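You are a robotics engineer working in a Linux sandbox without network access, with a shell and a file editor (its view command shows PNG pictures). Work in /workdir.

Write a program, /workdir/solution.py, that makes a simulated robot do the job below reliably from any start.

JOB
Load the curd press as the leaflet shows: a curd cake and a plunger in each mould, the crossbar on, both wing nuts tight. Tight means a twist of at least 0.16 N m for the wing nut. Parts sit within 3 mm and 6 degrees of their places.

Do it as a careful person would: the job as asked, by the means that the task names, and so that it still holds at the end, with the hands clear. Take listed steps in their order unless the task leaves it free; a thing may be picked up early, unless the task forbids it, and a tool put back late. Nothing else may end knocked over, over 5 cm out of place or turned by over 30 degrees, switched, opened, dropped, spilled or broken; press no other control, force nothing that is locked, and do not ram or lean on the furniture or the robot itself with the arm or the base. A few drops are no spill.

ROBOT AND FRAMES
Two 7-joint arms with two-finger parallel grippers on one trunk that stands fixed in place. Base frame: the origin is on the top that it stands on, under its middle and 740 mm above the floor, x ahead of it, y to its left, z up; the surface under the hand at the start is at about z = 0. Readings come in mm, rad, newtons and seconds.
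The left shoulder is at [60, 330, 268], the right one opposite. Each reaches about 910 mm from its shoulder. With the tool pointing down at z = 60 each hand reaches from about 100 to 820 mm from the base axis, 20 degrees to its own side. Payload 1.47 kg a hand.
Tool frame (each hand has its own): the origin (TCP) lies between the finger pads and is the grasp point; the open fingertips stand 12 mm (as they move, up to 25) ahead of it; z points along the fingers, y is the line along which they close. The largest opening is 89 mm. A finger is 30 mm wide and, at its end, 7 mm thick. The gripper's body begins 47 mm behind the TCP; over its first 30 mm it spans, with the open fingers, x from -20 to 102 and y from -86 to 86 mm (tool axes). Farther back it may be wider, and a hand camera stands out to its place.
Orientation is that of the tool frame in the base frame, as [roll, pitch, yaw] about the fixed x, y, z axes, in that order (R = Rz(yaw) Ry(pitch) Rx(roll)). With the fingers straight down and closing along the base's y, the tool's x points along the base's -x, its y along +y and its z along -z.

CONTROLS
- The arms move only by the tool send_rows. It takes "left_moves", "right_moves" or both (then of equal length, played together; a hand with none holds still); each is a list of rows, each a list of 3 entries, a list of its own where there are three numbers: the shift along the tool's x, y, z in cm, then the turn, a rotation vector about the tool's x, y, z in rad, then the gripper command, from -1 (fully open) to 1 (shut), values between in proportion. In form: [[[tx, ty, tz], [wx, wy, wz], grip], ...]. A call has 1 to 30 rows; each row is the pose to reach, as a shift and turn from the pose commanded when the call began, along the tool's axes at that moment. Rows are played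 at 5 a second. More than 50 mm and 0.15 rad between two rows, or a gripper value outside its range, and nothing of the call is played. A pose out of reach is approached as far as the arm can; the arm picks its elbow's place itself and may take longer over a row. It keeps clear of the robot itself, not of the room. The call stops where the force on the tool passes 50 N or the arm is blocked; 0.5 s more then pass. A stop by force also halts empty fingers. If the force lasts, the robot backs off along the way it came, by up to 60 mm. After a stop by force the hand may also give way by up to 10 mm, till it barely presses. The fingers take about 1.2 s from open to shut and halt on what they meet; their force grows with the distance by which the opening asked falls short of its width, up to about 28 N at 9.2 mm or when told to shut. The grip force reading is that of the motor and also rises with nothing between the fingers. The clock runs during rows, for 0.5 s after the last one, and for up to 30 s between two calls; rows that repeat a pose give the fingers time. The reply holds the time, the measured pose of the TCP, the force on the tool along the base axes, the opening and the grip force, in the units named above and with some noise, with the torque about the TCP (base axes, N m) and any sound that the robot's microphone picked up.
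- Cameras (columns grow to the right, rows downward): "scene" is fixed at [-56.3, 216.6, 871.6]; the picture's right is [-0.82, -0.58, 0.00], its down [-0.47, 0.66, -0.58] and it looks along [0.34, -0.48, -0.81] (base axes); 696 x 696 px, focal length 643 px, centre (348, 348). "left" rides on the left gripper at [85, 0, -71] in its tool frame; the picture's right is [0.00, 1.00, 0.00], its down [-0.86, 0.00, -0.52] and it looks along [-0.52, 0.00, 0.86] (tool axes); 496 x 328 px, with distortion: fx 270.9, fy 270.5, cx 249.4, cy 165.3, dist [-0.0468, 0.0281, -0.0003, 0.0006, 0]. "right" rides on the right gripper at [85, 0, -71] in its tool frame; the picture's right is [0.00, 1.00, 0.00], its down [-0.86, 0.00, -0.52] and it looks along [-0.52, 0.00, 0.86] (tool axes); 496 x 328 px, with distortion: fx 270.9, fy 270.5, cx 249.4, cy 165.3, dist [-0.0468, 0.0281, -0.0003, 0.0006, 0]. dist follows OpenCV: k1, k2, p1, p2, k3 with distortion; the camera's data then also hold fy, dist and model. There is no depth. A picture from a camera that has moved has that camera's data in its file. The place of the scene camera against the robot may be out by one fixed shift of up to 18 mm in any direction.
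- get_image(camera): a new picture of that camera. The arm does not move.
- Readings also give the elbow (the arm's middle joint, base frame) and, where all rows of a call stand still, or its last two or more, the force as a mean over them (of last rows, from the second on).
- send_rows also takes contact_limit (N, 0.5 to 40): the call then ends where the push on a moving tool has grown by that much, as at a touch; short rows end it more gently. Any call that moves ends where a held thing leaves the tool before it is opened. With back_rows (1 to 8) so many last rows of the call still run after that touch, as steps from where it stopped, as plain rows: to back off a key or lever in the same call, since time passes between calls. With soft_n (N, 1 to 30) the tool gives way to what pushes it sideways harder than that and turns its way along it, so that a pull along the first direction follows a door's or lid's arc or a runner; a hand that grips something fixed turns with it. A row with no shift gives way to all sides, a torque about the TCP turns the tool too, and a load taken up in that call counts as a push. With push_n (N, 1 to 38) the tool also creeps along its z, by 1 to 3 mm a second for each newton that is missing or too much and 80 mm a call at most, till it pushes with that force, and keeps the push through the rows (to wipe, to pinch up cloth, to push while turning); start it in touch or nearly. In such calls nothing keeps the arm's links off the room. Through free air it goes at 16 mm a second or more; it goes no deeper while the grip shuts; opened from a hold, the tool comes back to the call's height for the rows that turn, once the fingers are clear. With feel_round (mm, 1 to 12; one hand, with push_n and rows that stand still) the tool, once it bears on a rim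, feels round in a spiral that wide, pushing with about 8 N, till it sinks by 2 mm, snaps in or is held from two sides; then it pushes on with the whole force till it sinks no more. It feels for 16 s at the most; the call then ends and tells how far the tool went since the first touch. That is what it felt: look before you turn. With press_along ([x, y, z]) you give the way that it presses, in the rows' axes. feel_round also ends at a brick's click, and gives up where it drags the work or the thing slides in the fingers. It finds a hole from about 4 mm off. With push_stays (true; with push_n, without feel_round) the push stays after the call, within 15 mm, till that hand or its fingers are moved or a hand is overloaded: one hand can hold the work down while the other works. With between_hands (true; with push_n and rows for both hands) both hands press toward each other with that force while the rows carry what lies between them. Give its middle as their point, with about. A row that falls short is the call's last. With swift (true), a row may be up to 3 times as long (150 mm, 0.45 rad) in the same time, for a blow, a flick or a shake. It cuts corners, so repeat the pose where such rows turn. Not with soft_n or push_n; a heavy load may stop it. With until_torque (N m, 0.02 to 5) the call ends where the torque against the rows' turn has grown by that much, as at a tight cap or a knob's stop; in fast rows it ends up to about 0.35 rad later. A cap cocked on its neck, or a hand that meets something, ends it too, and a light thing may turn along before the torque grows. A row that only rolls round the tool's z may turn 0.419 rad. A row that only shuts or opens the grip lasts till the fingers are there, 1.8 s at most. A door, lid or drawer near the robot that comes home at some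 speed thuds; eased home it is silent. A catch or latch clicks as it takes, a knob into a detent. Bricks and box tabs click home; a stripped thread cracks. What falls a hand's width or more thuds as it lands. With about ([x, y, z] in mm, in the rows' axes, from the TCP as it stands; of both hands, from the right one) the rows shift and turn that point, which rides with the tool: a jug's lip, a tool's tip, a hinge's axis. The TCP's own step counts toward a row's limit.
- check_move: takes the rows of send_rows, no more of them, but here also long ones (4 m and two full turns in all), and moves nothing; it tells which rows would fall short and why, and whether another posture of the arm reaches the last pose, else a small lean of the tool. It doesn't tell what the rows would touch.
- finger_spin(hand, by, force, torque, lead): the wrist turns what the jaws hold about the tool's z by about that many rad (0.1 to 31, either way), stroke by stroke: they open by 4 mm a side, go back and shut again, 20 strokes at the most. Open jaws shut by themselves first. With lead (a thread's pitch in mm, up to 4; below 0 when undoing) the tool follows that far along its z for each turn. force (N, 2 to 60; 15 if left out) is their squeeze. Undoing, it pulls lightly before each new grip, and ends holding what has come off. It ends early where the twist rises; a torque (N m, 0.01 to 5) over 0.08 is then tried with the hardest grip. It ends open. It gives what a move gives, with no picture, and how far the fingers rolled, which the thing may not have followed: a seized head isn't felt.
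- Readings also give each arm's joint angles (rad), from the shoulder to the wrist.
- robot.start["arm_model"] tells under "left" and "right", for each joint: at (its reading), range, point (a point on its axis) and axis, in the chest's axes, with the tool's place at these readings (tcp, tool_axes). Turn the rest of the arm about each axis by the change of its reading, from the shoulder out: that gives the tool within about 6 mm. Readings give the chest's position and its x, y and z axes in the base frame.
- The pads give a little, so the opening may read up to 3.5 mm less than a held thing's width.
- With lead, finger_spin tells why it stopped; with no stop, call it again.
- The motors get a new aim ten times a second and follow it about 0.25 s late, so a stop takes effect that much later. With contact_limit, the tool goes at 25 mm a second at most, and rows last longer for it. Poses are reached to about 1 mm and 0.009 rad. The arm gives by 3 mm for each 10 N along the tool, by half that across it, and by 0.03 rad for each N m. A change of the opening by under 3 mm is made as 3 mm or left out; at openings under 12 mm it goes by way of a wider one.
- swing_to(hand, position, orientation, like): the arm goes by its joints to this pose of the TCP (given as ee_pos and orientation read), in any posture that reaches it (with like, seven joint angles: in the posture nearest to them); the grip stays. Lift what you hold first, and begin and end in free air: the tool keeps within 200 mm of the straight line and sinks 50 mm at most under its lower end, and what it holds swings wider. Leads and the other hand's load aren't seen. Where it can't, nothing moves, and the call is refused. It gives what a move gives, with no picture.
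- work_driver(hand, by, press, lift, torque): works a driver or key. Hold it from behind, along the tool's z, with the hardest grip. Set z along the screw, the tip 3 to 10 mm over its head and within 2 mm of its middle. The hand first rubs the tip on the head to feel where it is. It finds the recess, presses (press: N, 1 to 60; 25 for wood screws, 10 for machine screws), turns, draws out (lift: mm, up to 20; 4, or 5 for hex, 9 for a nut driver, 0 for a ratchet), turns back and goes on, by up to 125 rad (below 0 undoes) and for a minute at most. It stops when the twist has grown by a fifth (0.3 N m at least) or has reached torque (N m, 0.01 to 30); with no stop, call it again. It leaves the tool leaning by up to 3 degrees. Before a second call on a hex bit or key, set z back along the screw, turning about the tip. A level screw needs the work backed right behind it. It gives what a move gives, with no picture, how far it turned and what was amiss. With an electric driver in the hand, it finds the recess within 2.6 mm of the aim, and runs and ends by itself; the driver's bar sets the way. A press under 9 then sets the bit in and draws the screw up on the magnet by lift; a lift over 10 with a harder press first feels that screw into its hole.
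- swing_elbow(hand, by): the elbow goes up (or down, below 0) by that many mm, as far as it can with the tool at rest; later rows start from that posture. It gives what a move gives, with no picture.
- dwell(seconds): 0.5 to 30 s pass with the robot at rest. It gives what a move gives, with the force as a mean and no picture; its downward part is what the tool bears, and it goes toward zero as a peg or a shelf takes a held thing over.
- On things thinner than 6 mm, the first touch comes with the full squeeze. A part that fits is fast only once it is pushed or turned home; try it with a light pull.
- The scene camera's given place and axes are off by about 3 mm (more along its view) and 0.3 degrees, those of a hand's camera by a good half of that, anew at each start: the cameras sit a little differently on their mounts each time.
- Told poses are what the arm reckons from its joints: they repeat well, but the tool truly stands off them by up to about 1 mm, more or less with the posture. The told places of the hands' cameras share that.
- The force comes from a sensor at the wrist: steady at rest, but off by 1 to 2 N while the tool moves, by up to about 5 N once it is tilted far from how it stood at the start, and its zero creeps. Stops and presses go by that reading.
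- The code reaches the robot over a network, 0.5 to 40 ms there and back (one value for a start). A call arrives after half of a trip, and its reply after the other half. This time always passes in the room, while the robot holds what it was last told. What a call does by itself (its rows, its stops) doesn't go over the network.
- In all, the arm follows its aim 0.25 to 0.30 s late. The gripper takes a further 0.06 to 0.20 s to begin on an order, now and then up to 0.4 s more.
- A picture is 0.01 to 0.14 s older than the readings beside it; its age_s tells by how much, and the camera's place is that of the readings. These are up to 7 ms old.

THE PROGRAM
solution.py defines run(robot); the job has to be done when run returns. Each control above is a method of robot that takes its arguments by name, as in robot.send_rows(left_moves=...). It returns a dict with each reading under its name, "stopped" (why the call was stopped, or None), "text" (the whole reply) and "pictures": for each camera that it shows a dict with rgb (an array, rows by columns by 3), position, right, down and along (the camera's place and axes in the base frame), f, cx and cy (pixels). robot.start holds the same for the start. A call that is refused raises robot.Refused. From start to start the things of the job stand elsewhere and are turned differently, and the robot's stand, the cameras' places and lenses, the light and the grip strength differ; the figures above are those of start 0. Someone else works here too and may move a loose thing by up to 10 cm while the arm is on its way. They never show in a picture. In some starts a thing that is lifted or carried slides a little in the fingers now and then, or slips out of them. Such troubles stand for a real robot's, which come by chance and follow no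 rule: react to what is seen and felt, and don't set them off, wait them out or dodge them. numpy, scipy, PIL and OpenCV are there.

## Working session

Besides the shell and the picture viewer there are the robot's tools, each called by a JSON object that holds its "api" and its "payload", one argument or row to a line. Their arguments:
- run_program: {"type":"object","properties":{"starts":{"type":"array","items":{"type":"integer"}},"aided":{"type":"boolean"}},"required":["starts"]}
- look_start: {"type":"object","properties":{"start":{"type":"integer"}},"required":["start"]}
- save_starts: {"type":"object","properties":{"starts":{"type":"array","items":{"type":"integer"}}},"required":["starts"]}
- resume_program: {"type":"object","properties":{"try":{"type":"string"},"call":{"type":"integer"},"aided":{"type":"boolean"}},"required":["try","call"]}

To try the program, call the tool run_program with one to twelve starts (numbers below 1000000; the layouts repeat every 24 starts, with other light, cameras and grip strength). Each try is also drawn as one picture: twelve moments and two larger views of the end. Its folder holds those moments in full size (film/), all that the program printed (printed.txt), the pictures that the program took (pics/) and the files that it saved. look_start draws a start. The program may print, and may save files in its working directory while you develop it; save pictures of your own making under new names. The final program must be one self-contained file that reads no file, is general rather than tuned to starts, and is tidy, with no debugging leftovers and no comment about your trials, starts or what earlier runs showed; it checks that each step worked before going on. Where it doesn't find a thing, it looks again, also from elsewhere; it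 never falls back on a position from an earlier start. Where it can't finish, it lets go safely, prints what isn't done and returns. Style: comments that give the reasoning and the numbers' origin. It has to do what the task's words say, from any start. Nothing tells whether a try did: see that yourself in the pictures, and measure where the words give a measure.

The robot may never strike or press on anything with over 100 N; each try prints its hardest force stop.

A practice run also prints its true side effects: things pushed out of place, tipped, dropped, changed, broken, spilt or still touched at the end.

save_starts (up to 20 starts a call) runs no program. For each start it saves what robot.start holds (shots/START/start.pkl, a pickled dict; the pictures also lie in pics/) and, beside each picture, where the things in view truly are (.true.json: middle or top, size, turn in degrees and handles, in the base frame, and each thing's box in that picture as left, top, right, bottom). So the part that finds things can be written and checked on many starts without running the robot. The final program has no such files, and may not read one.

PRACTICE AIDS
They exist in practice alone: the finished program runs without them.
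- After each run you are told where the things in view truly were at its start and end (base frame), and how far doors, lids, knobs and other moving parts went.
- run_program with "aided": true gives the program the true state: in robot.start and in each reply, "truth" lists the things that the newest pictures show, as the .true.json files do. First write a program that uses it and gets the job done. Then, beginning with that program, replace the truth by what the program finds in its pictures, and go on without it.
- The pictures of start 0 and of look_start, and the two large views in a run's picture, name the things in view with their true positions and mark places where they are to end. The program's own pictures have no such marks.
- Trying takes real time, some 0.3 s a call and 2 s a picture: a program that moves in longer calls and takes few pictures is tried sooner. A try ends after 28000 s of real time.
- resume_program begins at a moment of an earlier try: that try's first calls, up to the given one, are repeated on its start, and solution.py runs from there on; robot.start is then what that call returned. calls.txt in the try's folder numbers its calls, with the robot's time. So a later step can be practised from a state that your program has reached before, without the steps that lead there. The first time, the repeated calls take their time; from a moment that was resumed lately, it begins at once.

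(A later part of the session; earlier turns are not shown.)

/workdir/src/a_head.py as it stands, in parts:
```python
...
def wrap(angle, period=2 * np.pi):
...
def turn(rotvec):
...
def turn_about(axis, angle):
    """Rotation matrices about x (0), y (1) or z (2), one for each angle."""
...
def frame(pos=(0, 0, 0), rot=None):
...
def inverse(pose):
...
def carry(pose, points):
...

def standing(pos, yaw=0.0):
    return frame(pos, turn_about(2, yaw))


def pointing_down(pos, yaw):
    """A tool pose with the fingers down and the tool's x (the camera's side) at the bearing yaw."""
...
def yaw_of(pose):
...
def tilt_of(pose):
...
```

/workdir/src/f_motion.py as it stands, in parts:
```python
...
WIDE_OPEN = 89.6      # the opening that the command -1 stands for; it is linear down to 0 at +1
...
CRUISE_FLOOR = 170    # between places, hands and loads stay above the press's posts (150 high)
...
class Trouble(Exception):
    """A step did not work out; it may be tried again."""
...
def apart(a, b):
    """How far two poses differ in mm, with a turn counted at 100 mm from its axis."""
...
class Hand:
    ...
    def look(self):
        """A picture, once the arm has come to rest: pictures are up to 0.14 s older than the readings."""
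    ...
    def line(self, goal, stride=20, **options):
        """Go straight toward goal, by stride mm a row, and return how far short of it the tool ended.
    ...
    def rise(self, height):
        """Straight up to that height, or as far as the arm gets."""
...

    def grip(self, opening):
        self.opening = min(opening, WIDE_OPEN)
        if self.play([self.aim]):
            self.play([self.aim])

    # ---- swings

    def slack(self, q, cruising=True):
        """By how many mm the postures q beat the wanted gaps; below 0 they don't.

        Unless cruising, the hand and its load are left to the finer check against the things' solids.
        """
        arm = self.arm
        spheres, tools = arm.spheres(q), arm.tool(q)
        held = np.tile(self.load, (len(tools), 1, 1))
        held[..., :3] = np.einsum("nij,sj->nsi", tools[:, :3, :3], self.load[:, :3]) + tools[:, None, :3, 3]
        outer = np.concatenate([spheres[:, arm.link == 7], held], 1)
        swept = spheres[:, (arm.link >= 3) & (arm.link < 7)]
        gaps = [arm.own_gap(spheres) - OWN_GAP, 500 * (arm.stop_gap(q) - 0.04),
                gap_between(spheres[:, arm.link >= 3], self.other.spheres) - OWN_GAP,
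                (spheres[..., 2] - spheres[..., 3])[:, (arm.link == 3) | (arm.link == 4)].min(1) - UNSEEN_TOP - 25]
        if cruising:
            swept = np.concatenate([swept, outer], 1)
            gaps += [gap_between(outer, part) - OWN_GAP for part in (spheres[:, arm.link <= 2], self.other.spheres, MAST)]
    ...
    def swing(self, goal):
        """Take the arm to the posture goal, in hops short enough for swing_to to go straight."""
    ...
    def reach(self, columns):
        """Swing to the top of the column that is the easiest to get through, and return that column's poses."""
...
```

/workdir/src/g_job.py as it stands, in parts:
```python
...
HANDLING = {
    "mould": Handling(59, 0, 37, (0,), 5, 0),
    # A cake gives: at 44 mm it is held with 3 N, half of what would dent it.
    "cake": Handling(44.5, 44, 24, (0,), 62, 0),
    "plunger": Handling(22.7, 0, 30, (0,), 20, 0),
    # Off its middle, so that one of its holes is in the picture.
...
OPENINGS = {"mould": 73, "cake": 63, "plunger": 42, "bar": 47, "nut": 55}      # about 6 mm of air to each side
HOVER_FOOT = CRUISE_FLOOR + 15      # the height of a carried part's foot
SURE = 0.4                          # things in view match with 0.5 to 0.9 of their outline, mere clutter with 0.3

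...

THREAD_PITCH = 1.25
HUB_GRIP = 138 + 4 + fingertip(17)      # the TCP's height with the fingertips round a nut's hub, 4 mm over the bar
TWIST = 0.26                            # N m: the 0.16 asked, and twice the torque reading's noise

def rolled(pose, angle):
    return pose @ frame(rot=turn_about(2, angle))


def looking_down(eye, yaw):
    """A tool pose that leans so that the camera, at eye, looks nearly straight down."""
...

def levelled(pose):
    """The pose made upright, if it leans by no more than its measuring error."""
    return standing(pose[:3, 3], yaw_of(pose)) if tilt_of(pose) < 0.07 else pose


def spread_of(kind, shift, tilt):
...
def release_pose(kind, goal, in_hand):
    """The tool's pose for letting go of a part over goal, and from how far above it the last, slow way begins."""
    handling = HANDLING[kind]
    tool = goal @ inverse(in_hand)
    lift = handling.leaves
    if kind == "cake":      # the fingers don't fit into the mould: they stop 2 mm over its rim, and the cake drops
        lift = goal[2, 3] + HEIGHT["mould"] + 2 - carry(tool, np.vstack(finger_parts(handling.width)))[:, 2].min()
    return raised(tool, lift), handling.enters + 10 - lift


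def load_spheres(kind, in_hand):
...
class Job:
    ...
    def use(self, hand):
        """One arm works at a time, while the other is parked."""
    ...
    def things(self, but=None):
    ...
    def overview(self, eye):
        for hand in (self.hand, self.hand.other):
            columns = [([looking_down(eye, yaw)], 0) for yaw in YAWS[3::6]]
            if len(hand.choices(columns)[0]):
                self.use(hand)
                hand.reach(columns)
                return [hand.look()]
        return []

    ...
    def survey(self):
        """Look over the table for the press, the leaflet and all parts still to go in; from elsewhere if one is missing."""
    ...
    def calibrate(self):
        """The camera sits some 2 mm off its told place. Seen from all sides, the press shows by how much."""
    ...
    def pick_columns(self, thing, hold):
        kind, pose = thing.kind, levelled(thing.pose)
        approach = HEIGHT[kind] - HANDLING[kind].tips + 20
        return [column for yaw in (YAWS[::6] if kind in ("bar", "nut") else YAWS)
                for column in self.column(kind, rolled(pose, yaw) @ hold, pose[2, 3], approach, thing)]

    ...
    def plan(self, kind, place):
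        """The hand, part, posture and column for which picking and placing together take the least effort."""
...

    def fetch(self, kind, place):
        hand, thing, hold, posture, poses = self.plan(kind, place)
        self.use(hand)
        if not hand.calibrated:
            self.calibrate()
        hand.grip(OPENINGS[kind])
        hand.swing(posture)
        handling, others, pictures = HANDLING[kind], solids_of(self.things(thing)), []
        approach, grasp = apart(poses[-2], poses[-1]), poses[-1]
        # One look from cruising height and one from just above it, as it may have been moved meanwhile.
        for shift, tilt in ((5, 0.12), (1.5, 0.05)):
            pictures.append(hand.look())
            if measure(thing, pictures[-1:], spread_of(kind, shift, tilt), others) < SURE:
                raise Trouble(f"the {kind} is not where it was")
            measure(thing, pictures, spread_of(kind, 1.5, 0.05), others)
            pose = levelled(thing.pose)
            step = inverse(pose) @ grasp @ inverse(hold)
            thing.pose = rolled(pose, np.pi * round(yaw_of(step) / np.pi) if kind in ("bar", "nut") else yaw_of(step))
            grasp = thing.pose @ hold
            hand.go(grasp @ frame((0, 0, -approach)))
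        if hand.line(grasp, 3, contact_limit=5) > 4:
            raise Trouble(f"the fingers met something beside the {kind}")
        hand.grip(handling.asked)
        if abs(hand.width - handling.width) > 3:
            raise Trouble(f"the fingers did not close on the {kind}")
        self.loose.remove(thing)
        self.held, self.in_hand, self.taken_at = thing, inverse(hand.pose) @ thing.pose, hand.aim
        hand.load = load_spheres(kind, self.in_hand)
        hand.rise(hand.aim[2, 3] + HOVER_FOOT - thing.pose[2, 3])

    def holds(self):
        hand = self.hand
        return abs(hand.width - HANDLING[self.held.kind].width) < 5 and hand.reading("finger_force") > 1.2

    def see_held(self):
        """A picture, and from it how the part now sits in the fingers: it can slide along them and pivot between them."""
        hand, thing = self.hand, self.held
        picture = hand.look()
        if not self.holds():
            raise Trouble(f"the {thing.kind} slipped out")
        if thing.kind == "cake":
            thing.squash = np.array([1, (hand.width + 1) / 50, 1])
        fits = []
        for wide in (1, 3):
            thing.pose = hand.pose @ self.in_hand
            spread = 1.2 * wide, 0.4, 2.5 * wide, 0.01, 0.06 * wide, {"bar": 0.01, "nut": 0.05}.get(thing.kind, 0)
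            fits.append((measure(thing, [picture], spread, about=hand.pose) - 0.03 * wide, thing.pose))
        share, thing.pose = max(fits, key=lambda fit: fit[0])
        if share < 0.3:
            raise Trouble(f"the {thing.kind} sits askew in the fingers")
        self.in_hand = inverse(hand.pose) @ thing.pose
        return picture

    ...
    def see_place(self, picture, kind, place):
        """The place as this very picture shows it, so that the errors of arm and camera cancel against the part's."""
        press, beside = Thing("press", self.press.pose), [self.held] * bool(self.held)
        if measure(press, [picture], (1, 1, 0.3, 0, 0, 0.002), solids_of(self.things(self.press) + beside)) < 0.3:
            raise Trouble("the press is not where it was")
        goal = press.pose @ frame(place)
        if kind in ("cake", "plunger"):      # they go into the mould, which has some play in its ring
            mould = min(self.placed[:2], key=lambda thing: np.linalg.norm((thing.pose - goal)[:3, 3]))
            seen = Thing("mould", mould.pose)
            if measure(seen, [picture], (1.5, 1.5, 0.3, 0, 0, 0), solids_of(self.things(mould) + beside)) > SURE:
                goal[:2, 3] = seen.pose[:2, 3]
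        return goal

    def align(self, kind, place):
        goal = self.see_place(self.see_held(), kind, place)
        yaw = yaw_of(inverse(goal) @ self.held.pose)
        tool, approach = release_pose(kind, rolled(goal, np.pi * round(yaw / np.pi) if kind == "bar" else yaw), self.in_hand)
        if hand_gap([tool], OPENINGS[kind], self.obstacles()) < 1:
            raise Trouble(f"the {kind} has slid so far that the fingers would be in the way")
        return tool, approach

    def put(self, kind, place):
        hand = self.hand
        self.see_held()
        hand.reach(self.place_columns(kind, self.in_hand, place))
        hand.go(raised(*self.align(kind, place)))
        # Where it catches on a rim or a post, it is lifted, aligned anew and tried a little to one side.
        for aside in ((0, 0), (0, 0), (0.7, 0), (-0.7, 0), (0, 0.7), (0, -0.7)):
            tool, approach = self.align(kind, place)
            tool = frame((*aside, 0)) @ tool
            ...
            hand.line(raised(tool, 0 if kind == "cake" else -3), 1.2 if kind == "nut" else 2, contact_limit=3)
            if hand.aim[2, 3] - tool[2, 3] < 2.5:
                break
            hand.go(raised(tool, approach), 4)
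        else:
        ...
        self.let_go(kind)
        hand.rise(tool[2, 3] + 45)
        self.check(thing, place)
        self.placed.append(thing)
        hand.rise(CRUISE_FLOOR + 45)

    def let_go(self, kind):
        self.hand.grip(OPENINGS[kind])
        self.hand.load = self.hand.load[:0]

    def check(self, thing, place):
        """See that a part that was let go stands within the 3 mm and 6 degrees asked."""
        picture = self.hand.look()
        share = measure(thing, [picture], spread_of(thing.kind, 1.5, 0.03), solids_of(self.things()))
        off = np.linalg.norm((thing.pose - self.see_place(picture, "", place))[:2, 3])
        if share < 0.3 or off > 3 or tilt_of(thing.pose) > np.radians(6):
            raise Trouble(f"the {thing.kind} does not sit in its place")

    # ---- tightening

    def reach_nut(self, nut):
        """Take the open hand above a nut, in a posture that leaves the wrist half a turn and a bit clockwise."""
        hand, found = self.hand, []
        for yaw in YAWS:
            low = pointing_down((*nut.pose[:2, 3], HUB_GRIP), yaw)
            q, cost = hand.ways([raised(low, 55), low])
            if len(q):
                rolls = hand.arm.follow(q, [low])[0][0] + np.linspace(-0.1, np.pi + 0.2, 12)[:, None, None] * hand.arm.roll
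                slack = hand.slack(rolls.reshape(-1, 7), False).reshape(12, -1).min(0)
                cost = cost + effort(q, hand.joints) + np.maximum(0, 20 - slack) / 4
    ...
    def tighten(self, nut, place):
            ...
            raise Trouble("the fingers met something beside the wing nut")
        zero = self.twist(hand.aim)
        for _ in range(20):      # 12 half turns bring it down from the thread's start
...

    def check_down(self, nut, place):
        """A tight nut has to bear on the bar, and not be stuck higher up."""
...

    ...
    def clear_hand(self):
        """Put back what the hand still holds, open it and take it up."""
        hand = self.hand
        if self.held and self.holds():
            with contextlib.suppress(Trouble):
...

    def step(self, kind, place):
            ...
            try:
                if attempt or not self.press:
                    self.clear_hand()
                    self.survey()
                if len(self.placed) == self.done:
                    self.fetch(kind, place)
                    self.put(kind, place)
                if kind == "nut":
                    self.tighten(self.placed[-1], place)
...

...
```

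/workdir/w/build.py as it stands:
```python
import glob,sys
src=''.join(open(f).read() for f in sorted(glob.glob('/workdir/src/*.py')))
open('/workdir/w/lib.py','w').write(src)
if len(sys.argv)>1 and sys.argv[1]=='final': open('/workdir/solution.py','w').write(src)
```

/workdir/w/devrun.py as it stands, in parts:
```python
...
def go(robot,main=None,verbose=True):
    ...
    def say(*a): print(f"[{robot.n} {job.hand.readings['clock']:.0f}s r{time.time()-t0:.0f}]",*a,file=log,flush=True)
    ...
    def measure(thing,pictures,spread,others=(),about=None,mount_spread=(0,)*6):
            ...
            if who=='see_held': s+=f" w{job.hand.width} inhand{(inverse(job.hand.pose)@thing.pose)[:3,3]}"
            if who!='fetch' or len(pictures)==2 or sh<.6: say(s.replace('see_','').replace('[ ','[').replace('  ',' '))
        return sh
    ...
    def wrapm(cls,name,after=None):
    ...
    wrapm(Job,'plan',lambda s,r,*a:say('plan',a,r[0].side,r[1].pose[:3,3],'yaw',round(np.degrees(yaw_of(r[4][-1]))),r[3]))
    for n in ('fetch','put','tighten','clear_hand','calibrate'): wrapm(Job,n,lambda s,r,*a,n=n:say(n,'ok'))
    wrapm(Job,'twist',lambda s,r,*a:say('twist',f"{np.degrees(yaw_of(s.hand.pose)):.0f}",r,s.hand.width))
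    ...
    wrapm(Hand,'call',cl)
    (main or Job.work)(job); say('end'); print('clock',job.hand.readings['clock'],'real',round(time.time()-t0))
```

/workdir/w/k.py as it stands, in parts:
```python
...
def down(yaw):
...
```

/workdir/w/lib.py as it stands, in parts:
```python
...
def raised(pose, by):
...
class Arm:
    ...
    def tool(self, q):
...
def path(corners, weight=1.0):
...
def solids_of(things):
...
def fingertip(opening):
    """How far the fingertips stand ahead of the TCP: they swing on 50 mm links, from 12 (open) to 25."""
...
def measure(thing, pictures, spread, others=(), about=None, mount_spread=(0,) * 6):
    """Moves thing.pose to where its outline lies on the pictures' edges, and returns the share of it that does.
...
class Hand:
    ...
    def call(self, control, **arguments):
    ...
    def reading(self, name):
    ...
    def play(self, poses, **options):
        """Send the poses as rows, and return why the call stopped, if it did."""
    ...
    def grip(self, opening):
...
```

{"api": "resume_program", "payload": {
  "try": "029_start1",
  "call": 127,
  "aided": true
}}

```text
start 1: the program ran to its end; ended at 196 s after 9 calls; force stops 0; side effects: curd cake2 broken; picture: runs/031_start1/film.png
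truly, at the start (base frame, mm): curd press base middle [225.0, -255.0, 75.0], turned -90.0 degrees; slotted curd mould middle [218.0, -450.0, 41.0], turned 0.0 degrees; curd cake middle [332.0, -84.0, 31.0], turned 167.0 degrees; wooden plunger middle [218.0, -548.0, 36.0], turned 0.0 degrees; slotted curd mould middle [321.0, -429.0, 41.0], turned -97.0 degrees; curd cake middle [295.0, 68.0, 31.0], turned 48.0 degrees; wooden plunger middle [312.0, -548.0, 36.0], turned 0.0 degrees; press crossbar middle [157.0, 17.0, 27.0], turned -89.0 degrees; wing nut middle [221.0, 74.0, 21.0], turned -122.0 degrees; wing nut middle [218.0, -13.0, 21.0], turned -89.0 degrees; curd press leaflet middle [516.0, -255.0, 133.0], turned -92.0 degrees; cream dairy board middle [233.0, 19.0, 9.0], turned -179.0 degrees; red painted board middle [265.0, -500.0, 5.0], turned 0.0 degrees
truly, at the end (base frame, mm): curd press base middle [225.0, -255.0, 75.0], turned -90.0 degrees; slotted curd mould middle [226.0, -298.0, 57.0], turned 29.0 degrees; curd cake middle [332.0, -84.0, 31.0], turned 167.0 degrees; slotted curd mould middle [225.0, -212.0, 57.0], turned -51.0 degrees; curd cake middle [296.0, 69.0, 31.0], turned 47.0 degrees; press crossbar middle [157.0, 17.0, 27.0], turned -89.0 degrees; wing nut middle [221.0, 74.0, 21.0], turned -122.0 degrees; wing nut middle [218.0, -13.0, 21.0], turned -89.0 degrees; cream dairy board middle [233.0, 19.0, 9.0], turned -179.0 degrees; noodle tray middle [310.0, 600.0, 113.0], turned 0.0 degrees; curd press leaflet middle [516.0, -255.0, 133.0], turned -92.0 degrees; garlic press middle [145.0, 882.0, 158.0], turned -90.0 degrees; garlic dish middle [145.0, 950.0, 121.0], turned -90.0 degrees; beech board middle [330.0, 920.0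, 108.0], turned -90.0 degrees
30 35.5/16.1@1.3 32.8/12.6@2.3 32.8/13.7@3.3 32.8/13.2@4.3 32.8/13.5@5.3 62.4/0.1@7.1
[{'name': 'curd cake', 'centre': [332.0, -84.0, 31.0], 'size': [50.0, 50.0, 42.0], 'yaw': 167.0, 'tilt': 0, 'foot_top_z': [10.0, 52.0]}, {'name': 'curd cake', 'centre': [296.0, 69.0, 31.0], 'size': [50.0, 50.0, 42.0], 'yaw': 47.0, 'tilt': 0, 'foot_top_z': [10.0, 52.0]}]
```

```bash
cd /workdir; python3 w/build.py; cat > solution.py <<'E'
import sys; sys.path.insert(0,'/workdir/w')
from devrun import *
def main(job):
    h=job.hand; robot=h.robot; h.opening=63; z0=h.aim[2,3]
    def close():
        for k in range(8):
            h.opening=43.5
            if not h.play([h.aim]): return k
            h.grip(58)
    def cake():
        h.call('get_image',camera='right')
        return min((np.array(t['centre']) for t in robot.truth if 'cake' in t['name']),key=lambda c:np.linalg.norm(c-h.aim[:3,3]))
    for rep in range(6):
      for steps in ((63,),(52,63),(48.5,52,63),(50,63)):
        k=close(); w=h.width
        h.go(raised(h.aim,40),6); h.call('dwell',seconds=0.5); a=cake(); out=[]
        for s in steps:
            h.opening=s; h.play([h.aim]); h.call('dwell',seconds=0.5); out.append((h.width,round(float(h.reading('contact_force')[2]),1)))
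        b=cake(); d=h.aim[:3,:3].T@(b-a)
        print(steps,'tries',k,w,'d',d.round(1),out)
        g=h.aim.copy(); g[:2,3]=b[:2]; h.go(g); g=g.copy(); g[2,3]=z0; h.go(g,8)
def run(robot): go(robot,main)
E
```

```text
(no output)
```

{"api": "resume_program", "payload": {
  "try": "029_start1",
  "call": 127,
  "aided": true
}}

```text
start 1: the program ran to its end; ended at 494 s after 297 calls; force stops 0; side effects: none; picture: runs/032_start1/film.png
truly, at the start (base frame, mm): curd press base middle [225.0, -255.0, 75.0], turned -90.0 degrees; slotted curd mould middle [218.0, -450.0, 41.0], turned 0.0 degrees; curd cake middle [332.0, -84.0, 31.0], turned 167.0 degrees; wooden plunger middle [218.0, -548.0, 36.0], turned 0.0 degrees; slotted curd mould middle [321.0, -429.0, 41.0], turned -97.0 degrees; curd cake middle [295.0, 68.0, 31.0], turned 48.0 degrees; wooden plunger middle [312.0, -548.0, 36.0], turned 0.0 degrees; press crossbar middle [157.0, 17.0, 27.0], turned -89.0 degrees; wing nut middle [221.0, 74.0, 21.0], turned -122.0 degrees; wing nut middle [218.0, -13.0, 21.0], turned -89.0 degrees; curd press leaflet middle [516.0, -255.0, 133.0], turned -92.0 degrees; cream dairy board middle [233.0, 19.0, 9.0], turned -179.0 degrees; red painted board middle [265.0, -500.0, 5.0], turned 0.0 degrees
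truly, at the end (base frame, mm): curd press base middle [225.0, -255.0, 75.0], turned -90.0 degrees; slotted curd mould middle [226.0, -298.0, 57.0], turned 29.0 degrees; curd cake middle [332.0, -84.0, 31.0], turned 167.0 degrees; slotted curd mould middle [225.0, -212.0, 57.0], turned -51.0 degrees; curd cake middle [300.0, 74.0, 31.0], turned 42.0 degrees; press crossbar middle [157.0, 17.0, 27.0], turned -89.0 degrees; wing nut middle [221.0, 74.0, 21.0], turned -122.0 degrees; wing nut middle [218.0, -13.0, 21.0], turned -89.0 degrees; cream dairy board middle [233.0, 19.0, 9.0], turned -179.0 degrees; noodle tray middle [310.0, 600.0, 113.0], turned 0.0 degrees; curd press leaflet middle [516.0, -255.0, 133.0], turned -92.0 degrees; garlic press middle [145.0, 882.0, 158.0], turned -90.0 degrees; garlic dish middle [145.0, 950.0, 121.0], turned -90.0 degrees; beech board middle [330.0, 920.0, 108.0], turned -90.0 degrees
(63,) tries 0 38.4 d [-0.9 -0.4 40. ] [(62.7, -0.1)]
(52, 63) tries 1 43.5 d [-0.1  0.1 40. ] [(51.5, -0.2), (62.4, -0.2)]
(48.5, 52, 63) tries 1 43.5 d [ 0.3  1.4 40. ] [(48.3, -0.1), (51.5, -0.1), (62.4, 0.0)]
(50, 63) tries 1 43.2 d [-0.1  0.1 40. ] [(49.9, 0.1), (62.7, 0.0)]
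(63,) tries 3 43.5 d [ 0.3 -0.8 40. ] [(62.4, 0.3)]
(52, 63) tries 0 42.9 d [-0.  -2.2 40. ] [(51.5, 0.3), (62.4, 0.2)]
(48.5, 52, 63) tries 1 43.5 d [-0.5 -1.3 40. ] [(48.3, 0.1), (51.2, 0.1), (62.4, 0.0)]
(50, 63) tries 0 39.2 d [ 0.2  1.4 36. ] [(49.6, 0.1), (62.4, 0.2)]
(63,) tries 0 41.9 d [0. 0. 0.] [(62.1, 0.2)]
(52, 63) tries 0 42.4 d [-0.5 -1.3 39. ] [(51.2, 0.1), (62.1, 0.0)]
(48.5, 52, 63) tries 0 41.9 d [ 0.2  1.4 39. ] [(48.3, 0.2), (51.5, 0.1), (62.4, 0.1)]
(50, 63) tries 1 41.6 d [-1.  -0.4 39. ] [(49.6, 0.1), (62.4, 0.3)]
(63,) tries 1 41.9 d [ 0.3 -0.8 40. ] [(62.7, -0.3)]
(52, 63) tries 0 43.5 d [-0.2  0.1 40. ] [(51.2, -0.3), (62.4, -0.2)]
(48.5, 52, 63) tries 1 42.4 d [ 0.4 -3.  39. ] [(48.0, 0.2), (52.0, 0.2), (62.1, 0.3)]
(50, 63) tries 1 42.4 d [-0.7  0.8 40. ] [(49.9, 0.1), (62.7, 0.1)]
(63,) tries 1 41.6 d [-0.5 -1.3 33. ] [(62.7, 0.0)]
(52, 63) tries 0 43.5 d [-0.2  0.1 40. ] [(51.2, -0.1), (62.4, -0.1)]
(48.5, 52, 63) tries 1 43.5 d [ 0.3 -0.8 39. ] [(48.3, -0.1), (51.5, -0.3), (62.4, -0.1)]
(50, 63) tries 1 43.5 d [ 0.7  0.6 40. ] [(49.6, -0.4), (62.4, -0.3)]
(63,) tries 0 41.6 d [-0.6 -1.3 40. ] [(62.4, -0.4)]
(52, 63) tries 0 42.9 d [0. 0. 0.] [(51.5, -0.4), (62.7, -0.6)]
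(48.5, 52, 63) tries 0 43.5 d [-0.7  0.9 40. ] [(48.3, -0.4), (51.2, -0.4), (62.4, -0.4)]
(50, 63) tries 0 42.9 d [-0.6 -1.3 40. ] [(49.6, -0.2), (62.7, -0.1)]
clock 494.2 real 372
```

```bash
cd /workdir; python3 - <<'E'
import re
def sub(path, old, new):
    s=open(path).read(); assert s.count(old)==1,(path,old,s.count(old)); open(path,'w').write(s.replace(old,new))
F='src/f_motion.py'; G='src/g_job.py'
sub(F,'''    def grip(self, opening):
        self.opening = min(opening, WIDE_OPEN)
        if self.play([self.aim]):
            self.play([self.aim])
''','''    def grip(self, opening):
        self.opening = min(opening, WIDE_OPEN)
        if self.play([self.aim]):
            self.play([self.aim])

    def grip_softly(self, opening):
        """Close on something soft. Fingers that halt on it early go on to hunt for their force, squeezing and letting
        go by turns; so they are opened and closed anew until they stay at rest."""
        wide = self.opening
        for _ in range(12):
            self.opening = opening
            restless, width = self.play([self.aim]) or abs(self.width - opening) > 2, self.width
            for _ in range(3):
                restless = restless or abs(self.call("dwell", seconds=0.5)[self.side + "_gripper_width"] - width) > 0.8
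            if not restless:
                return
            self.grip(wide)

    def roll(self, start, first, last, lead=0, **options):
        """Roll about the tool's z from one angle to another, counted from the pose start, and sink by lead mm a turn."""
        angles = np.linspace(first, last, int(abs(last - first) / 0.33) + 2)
        return self.play([raised(rolled(start, angle), lead * (first - angle) / (2 * np.pi)) for angle in angles[1:]], **options)
''')
sub(G,'''def rolled(pose, angle):
    return pose @ frame(rot=turn_about(2, angle))


''','')
sub('src/a_head.py','''def standing(pos''','''def rolled(pose, angle):
    return pose @ frame(rot=turn_about(2, angle))


def standing(pos''')
sub(G,'''def levelled(pose):
    """The pose made upright, if it leans by no more than its measuring error."""
    return standing(pose[:3, 3], yaw_of(pose)) if tilt_of(pose) < 0.07 else pose
''','''def levelled(thing):
    """Its pose made upright, unless it leans as much as it would with its foot partly on a board (10 mm thick)."""
    least = 0.05 if thing.kind == "bar" else 0.13
    return standing(thing.pose[:3, 3], yaw_of(thing.pose)) if tilt_of(thing.pose) < least else thing.pose


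def hold_of(kind, offset=0):
    """The tool's pose in the frame of the part that it holds."""
    hold = pointing_down((-offset, 0, HANDLING[kind].tips + fingertip(HANDLING[kind].width)), 0)
    return rolled(hold, np.pi / 2) if kind == "nut" else hold
''')
sub(G,"kind, pose = thing.kind, levelled(thing.pose)","kind, pose = thing.kind, levelled(thing)")
sub(G,'''        handling = HANDLING[kind]
        for hand in (self.hand, self.hand.other):
            plans = []
            for offset in handling.offsets:
                hold = pointing_down((-offset, 0, handling.tips + fingertip(handling.width)), 0)
                hold = rolled(hold, np.pi / 2) if kind == "nut" else hold
''','''        for hand in (self.hand, self.hand.other):
            plans = []
            for offset in HANDLING[kind].offsets:
                hold = hold_of(kind, offset)
''')
s=open(G).read()
a=s.index('    def fetch(self, kind, place):'); b=s.index('    def holds(self):')
s=s[:a]+'''    def fetch(self, kind, place):
        hand, thing, hold, posture, poses = self.plan(kind, place)
        self.use(hand)
        if not hand.calibrated:
            self.calibrate()
        hand.grip(OPENINGS[kind])
        hand.swing(posture)
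        self.take(thing, hold, poses)
        self.loose.remove(thing)
        self.taken_at, hand.load = hand.aim, load_spheres(kind, self.in_hand)
        hand.rise(hand.aim[2, 3] + HOVER_FOOT - thing.pose[2, 3])

    def take(self, thing, hold, poses):
        """From the top of a column, go down to a part and close the fingers on it."""
        hand, kind = self.hand, thing.kind
        handling, others, pictures = HANDLING[kind], solids_of(self.things(thing)), []
        approach, grasp = apart(poses[-2], poses[-1]), poses[-1]
        # One look from cruising height and one from just above it, as it may have been moved meanwhile.
        for shift, tilt in ((5, 0.12), (1.5, 0.05)):
            pictures.append(hand.look())
            if measure(thing, pictures[-1:], spread_of(kind, shift, tilt), others) < SURE:
                raise Trouble(f"the {kind} is not where it was")
            measure(thing, pictures, spread_of(kind, 1.5, 0.05), others)
            thing.pose = levelled(thing)
            measure(thing, pictures, spread_of(kind, 1, 0), others)
            yaw = yaw_of(inverse(thing.pose) @ grasp @ inverse(hold))
            thing.pose = rolled(thing.pose, np.pi * round(yaw / np.pi) if kind in ("bar", "nut") else yaw)
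            grasp = thing.pose @ hold
            hand.go(grasp @ frame((0, 0, -approach)))
        if hand.line(grasp, 3, contact_limit=5) > 4:
            raise Trouble(f"the fingers met something beside the {kind}")
        (hand.grip_softly if kind == "cake" else hand.grip)(handling.asked)
        if abs(hand.width - handling.width) > 3 or hand.reading("finger_force") < HOLDING_FORCE:
            raise Trouble(f"the fingers did not close on the {kind}")
        self.held, self.in_hand = thing, inverse(hand.pose) @ thing.pose
        self.in_hand[1, 3] -= carry(self.in_hand, (0, 0, handling.tips))[1] - 0.3

'''+s[b:]
open(G,'w').write(s)
sub(G,'hand.reading("finger_force") > 1.2','hand.reading("finger_force") > HOLDING_FORCE')
sub(G,'''SURE = 0.4  ''','''HOLDING_FORCE = 0.7                 # empty fingers read up to 0.3 N, and on a soft cake 1.4 or more
SURE = 0.4  ''')
sub(G,'''        fits = []
        for wide in (1, 3):
            thing.pose = hand.pose @ self.in_hand
            spread = 1.2 * wide, 0.4, 2.5 * wide, 0.01, 0.06 * wide, {"bar": 0.01, "nut": 0.05}.get(thing.kind, 0)
            fits.append((measure(thing, [picture], spread, about=hand.pose) - 0.03 * wide, thing.pose))
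        share, thing.pose = max(fits, key=lambda fit: fit[0])
''','''        # One picture tells a small part's tilt only to 2 degrees or so: it counts as unmoved unless that fits clearly worse.
        fits, others, twist = [], solids_of(self.things(thing)), {"bar": 0.01, "nut": 0.05}.get(thing.kind, 0)
        for slide, pivot, doubt in ((1, 0.02 * (thing.kind == "bar"), 0), (2.5, 0.08, 0.04), (5, 0.2, 0.06)):
            thing.pose = hand.pose @ self.in_hand
            share = measure(thing, [picture], (slide, 0.4, 1.5 * slide, 0, pivot, twist), others, hand.pose)
            fits.append((share - doubt, thing.pose))
        share, thing.pose = max(fits, key=lambda fit: fit[0])
''')
sub(G,'''        if measure(press, [picture], (1, 1, 0.3, 0, 0, 0.002), solids_of(self.things(self.press) + beside)) < 0.3:
            raise Trouble("the press is not where it was")
        goal''','''        if measure(press, [picture], (1.5, 1.5, 0.3, 0, 0, 0.004), solids_of(self.things(self.press) + beside)) < 0.3:
            raise Trouble("the press is not where it was")
        if apart(press.pose, self.press.pose) > 2:      # more than the measuring error: it has been nudged
            self.move_press(press.pose)
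        goal''')
sub(G,'''    def align(self''','''    def move_press(self, pose):
        pose = standing((*pose[:2, 3], self.press.pose[2, 3]), yaw_of(pose))
        by = pose @ inverse(self.press.pose)
        for thing in [self.press] + self.placed:
            thing.pose = by @ thing.pose

    def align(self''')
sub(G,'''            if hand.aim[2, 3] - tool[2, 3] < 2.5:
                break
''','''            if hand.aim[2, 3] - tool[2, 3] < 2.5 and (kind != "cake" or self.cake_has_entered(place)):
                break
''')
sub(G,'''        self.check(thing, place)
        self.placed.append(thing)
        hand.rise(CRUISE_FLOOR + 45)
''','''        self.check(thing, place)
        self.placed.append(thing)
        hand.rise(CRUISE_FLOOR + 45)

    def cake_has_entered(self, place):
        """The mould's rim can turn a cake in the fingers with too little force to be felt."""
        before = self.in_hand
        self.see_held()
        return apart(before, self.in_hand) < 12

    def centre_cake(self, place):
        """A falling cake bounces to the mould's wall and can drag the mould to its ring, over 3 mm in all.

        Led once round in its ring and back to the middle, the mould sweeps the cake to the middle as well.
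        """
        hand, mould, hold = self.hand, self.placed[self.done - 2], hold_of("mould")
        hand.grip(OPENINGS["mould"])
        self.take(mould, hold, hand.reach(self.pick_columns(mould, hold)))
        self.held = mould
        middle = frame((*(self.see_place(self.see_held(), "mould", place) - mould.pose)[:2, 3], 0)) @ hand.pose
        hand.play([frame(turn_about(2, angle) @ (RING_PLAY, 0, 0)) @ middle for angle in np.arange(12) * np.pi / 5] + [middle] * 3)
        self.held = None
        self.let_go("mould")
        hand.rise(middle[2, 3] + 60)
        self.check(mould, place)
        hand.rise(CRUISE_FLOOR + 45)
''')
sub(G,'''THREAD_PITCH = 1.25''','''RING_PLAY = 1.3                         # how far a mould can slide in its ring on the tray
THREAD_PITCH = 1.25''')
sub(G,'''        share = measure(thing, [picture], spread_of(thing.kind, 1.5, 0.03), solids_of(self.things()))
        off = np.linalg.norm((thing.pose - self.see_place(picture, "", place))[:2, 3])
        if share < 0.3 or off > 3 or tilt_of(thing.pose) > np.radians(6):''','''        share = measure(thing, [picture], spread_of(thing.kind, 1.5, 0.03), solids_of(self.things(thing)))
        off = np.linalg.norm((thing.pose - self.see_place(picture, "", place))[:2, 3])
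        if share < 0.3 or off > (7 if thing.kind == "cake" else 3) or tilt_of(thing.pose) > np.radians(6):''')
s=open(G).read()
a=s.index('        zero = self.twist(hand.aim)'); b=s.index('    def check_down(self')
s=s[:a]+'''        zero, firm = self.twist(hand.aim), 0
        for _ in range(20):      # 12 half turns bring it down from the thread's start
            hand.grip(0)
            if not 13 < hand.width < 21:
                raise Trouble("the fingers did not close on the wing nut's hub")
            if hand.roll(low, angle, np.pi, THREAD_PITCH, until_torque=0.08):
                # It has come down. The torque now grows by about 0.035 N m for each of these steps.
                angle, height = wrap(yaw_of(low) - yaw_of(hand.pose) - np.pi / 2) + np.pi / 2, hand.aim[2, 3] - low[2, 3]
                while angle < np.pi + 0.1:
                    angle += 0.06
                    pose = raised(rolled(low, angle), height)
                    torque = self.twist(pose) - zero
                    firm += torque > TWIST - 0.05
                    # A torque that is enough but grows no more means that the press turns along.
                    if firm > 5 or torque > TWIST and self.twist(pose) - zero > TWIST - 0.04:
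                        self.let_go("nut")
                        hand.rise(HUB_GRIP + 50)
                        return self.check_down(nut, place)
            hand.grip(OPENINGS["nut"])
            hand.go(rolled(low, np.pi))
            hand.roll(low, np.pi, 0)
            angle = 0
        raise Trouble("the wing nut does not get tight")

'''+s[b:]
s=s.replace('''                if attempt or not self.press:
                    self.clear_hand()
                    self.survey()
                if len(self.placed) == self.done:
                    self.fetch(kind, place)
                    self.put(kind, place)
                if kind == "nut":''','''                if attempt:
                    self.clear_hand()
                if len(self.placed) == self.done:
                    if attempt or not self.press:
                        self.survey()
                    self.fetch(kind, place)
                    self.put(kind, place)
                if kind == "cake":
                    self.centre_cake(place)
                if kind == "nut":''')
open(G,'w').write(s)
E
grep -n "self.held = mould" src/g_job.py; sed -i '/^        self.held = mould$/d' src/g_job.py; python3 w/build.py; python3 -c "
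import sys; sys.path.insert(0,'w'); import lib"
```

```text
331:        self.held = mould
```

```bash
cd /workdir; python3 - <<'E'
def sub(path, old, new):
    s=open(path).read(); assert s.count(old)==1,(path,old,s.count(old)); open(path,'w').write(s.replace(old,new))
G='src/g_job.py'
sub(G,"(0, 0, handling.tips))[1] - 0.3","(0, 0, handling.tips))[1]      # closing has centred it")
sub(G,"        if self.held and self.holds():","        if self.held and self.held not in self.placed and self.holds():")
s=open(G).read()
a=s.index('            if hand.roll(low, angle, np.pi, THREAD'); b=s.index('        raise Trouble("the wing nut does not get tight")')
s=s[:a]+'''            stopped, angle = hand.roll(low, angle, np.pi, THREAD_PITCH, until_torque=0.08), np.pi
            if stopped:
                # It has come down. The torque now grows by about 0.035 N m for each of these steps.
                angle, height = wrap(yaw_of(low) - yaw_of(hand.pose) - np.pi / 2) + np.pi / 2, hand.aim[2, 3] - low[2, 3]
                while angle < np.pi + 0.1:
                    angle += 0.06
                    pose = raised(rolled(low, angle), height)
                    torque = self.twist(pose) - zero
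                    firm += torque > TWIST - 0.05
                    # A torque that is enough but grows no more means that the press turns along.
                    if firm > 5 or torque > TWIST and self.twist(pose) - zero > TWIST - 0.04:
                        self.let_go("nut")
                        hand.rise(HUB_GRIP + 50)
                        return self.check_down(nut, place)
            hand.grip(OPENINGS["nut"])
            hand.roll(low, angle, angle - np.pi)
            angle -= np.pi
'''+s[b:]
open(G,'w').write(s)
D='w/devrun.py'
s=open(D).read()
s=s.replace("""            if who!='fetch' or len(pictures)==2 or sh<.6: say(""","""            if who=='take' and spread[3]==0 and len(pictures)==1: return sh
            if who!='take' or spread[3]==0 or sh<.6 or tilt_of(thing.pose)>.04: say(""")
s=s.replace("('fetch','put','tighten',","('fetch','put','centre_cake','tighten',")
s=s.replace("    (main or Job.work)(job)","""    wrapm(Hand,'grip_softly',lambda s,r,*a:say('softly',s.width,s.reading('finger_force')))
    (main or Job.work)(job)""")
open(D,'w').write(s)
open('solution.py','w').write("import sys; sys.path.insert(0,'/workdir/w')\nfrom devrun import go\ndef run(robot): go(robot)\n")
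E
cp solution.py w/stub.py; python3 w/build.py; python3 -c "
import sys; sys.path.insert(0,'w'); import devrun"
```

```text
(no output)
```

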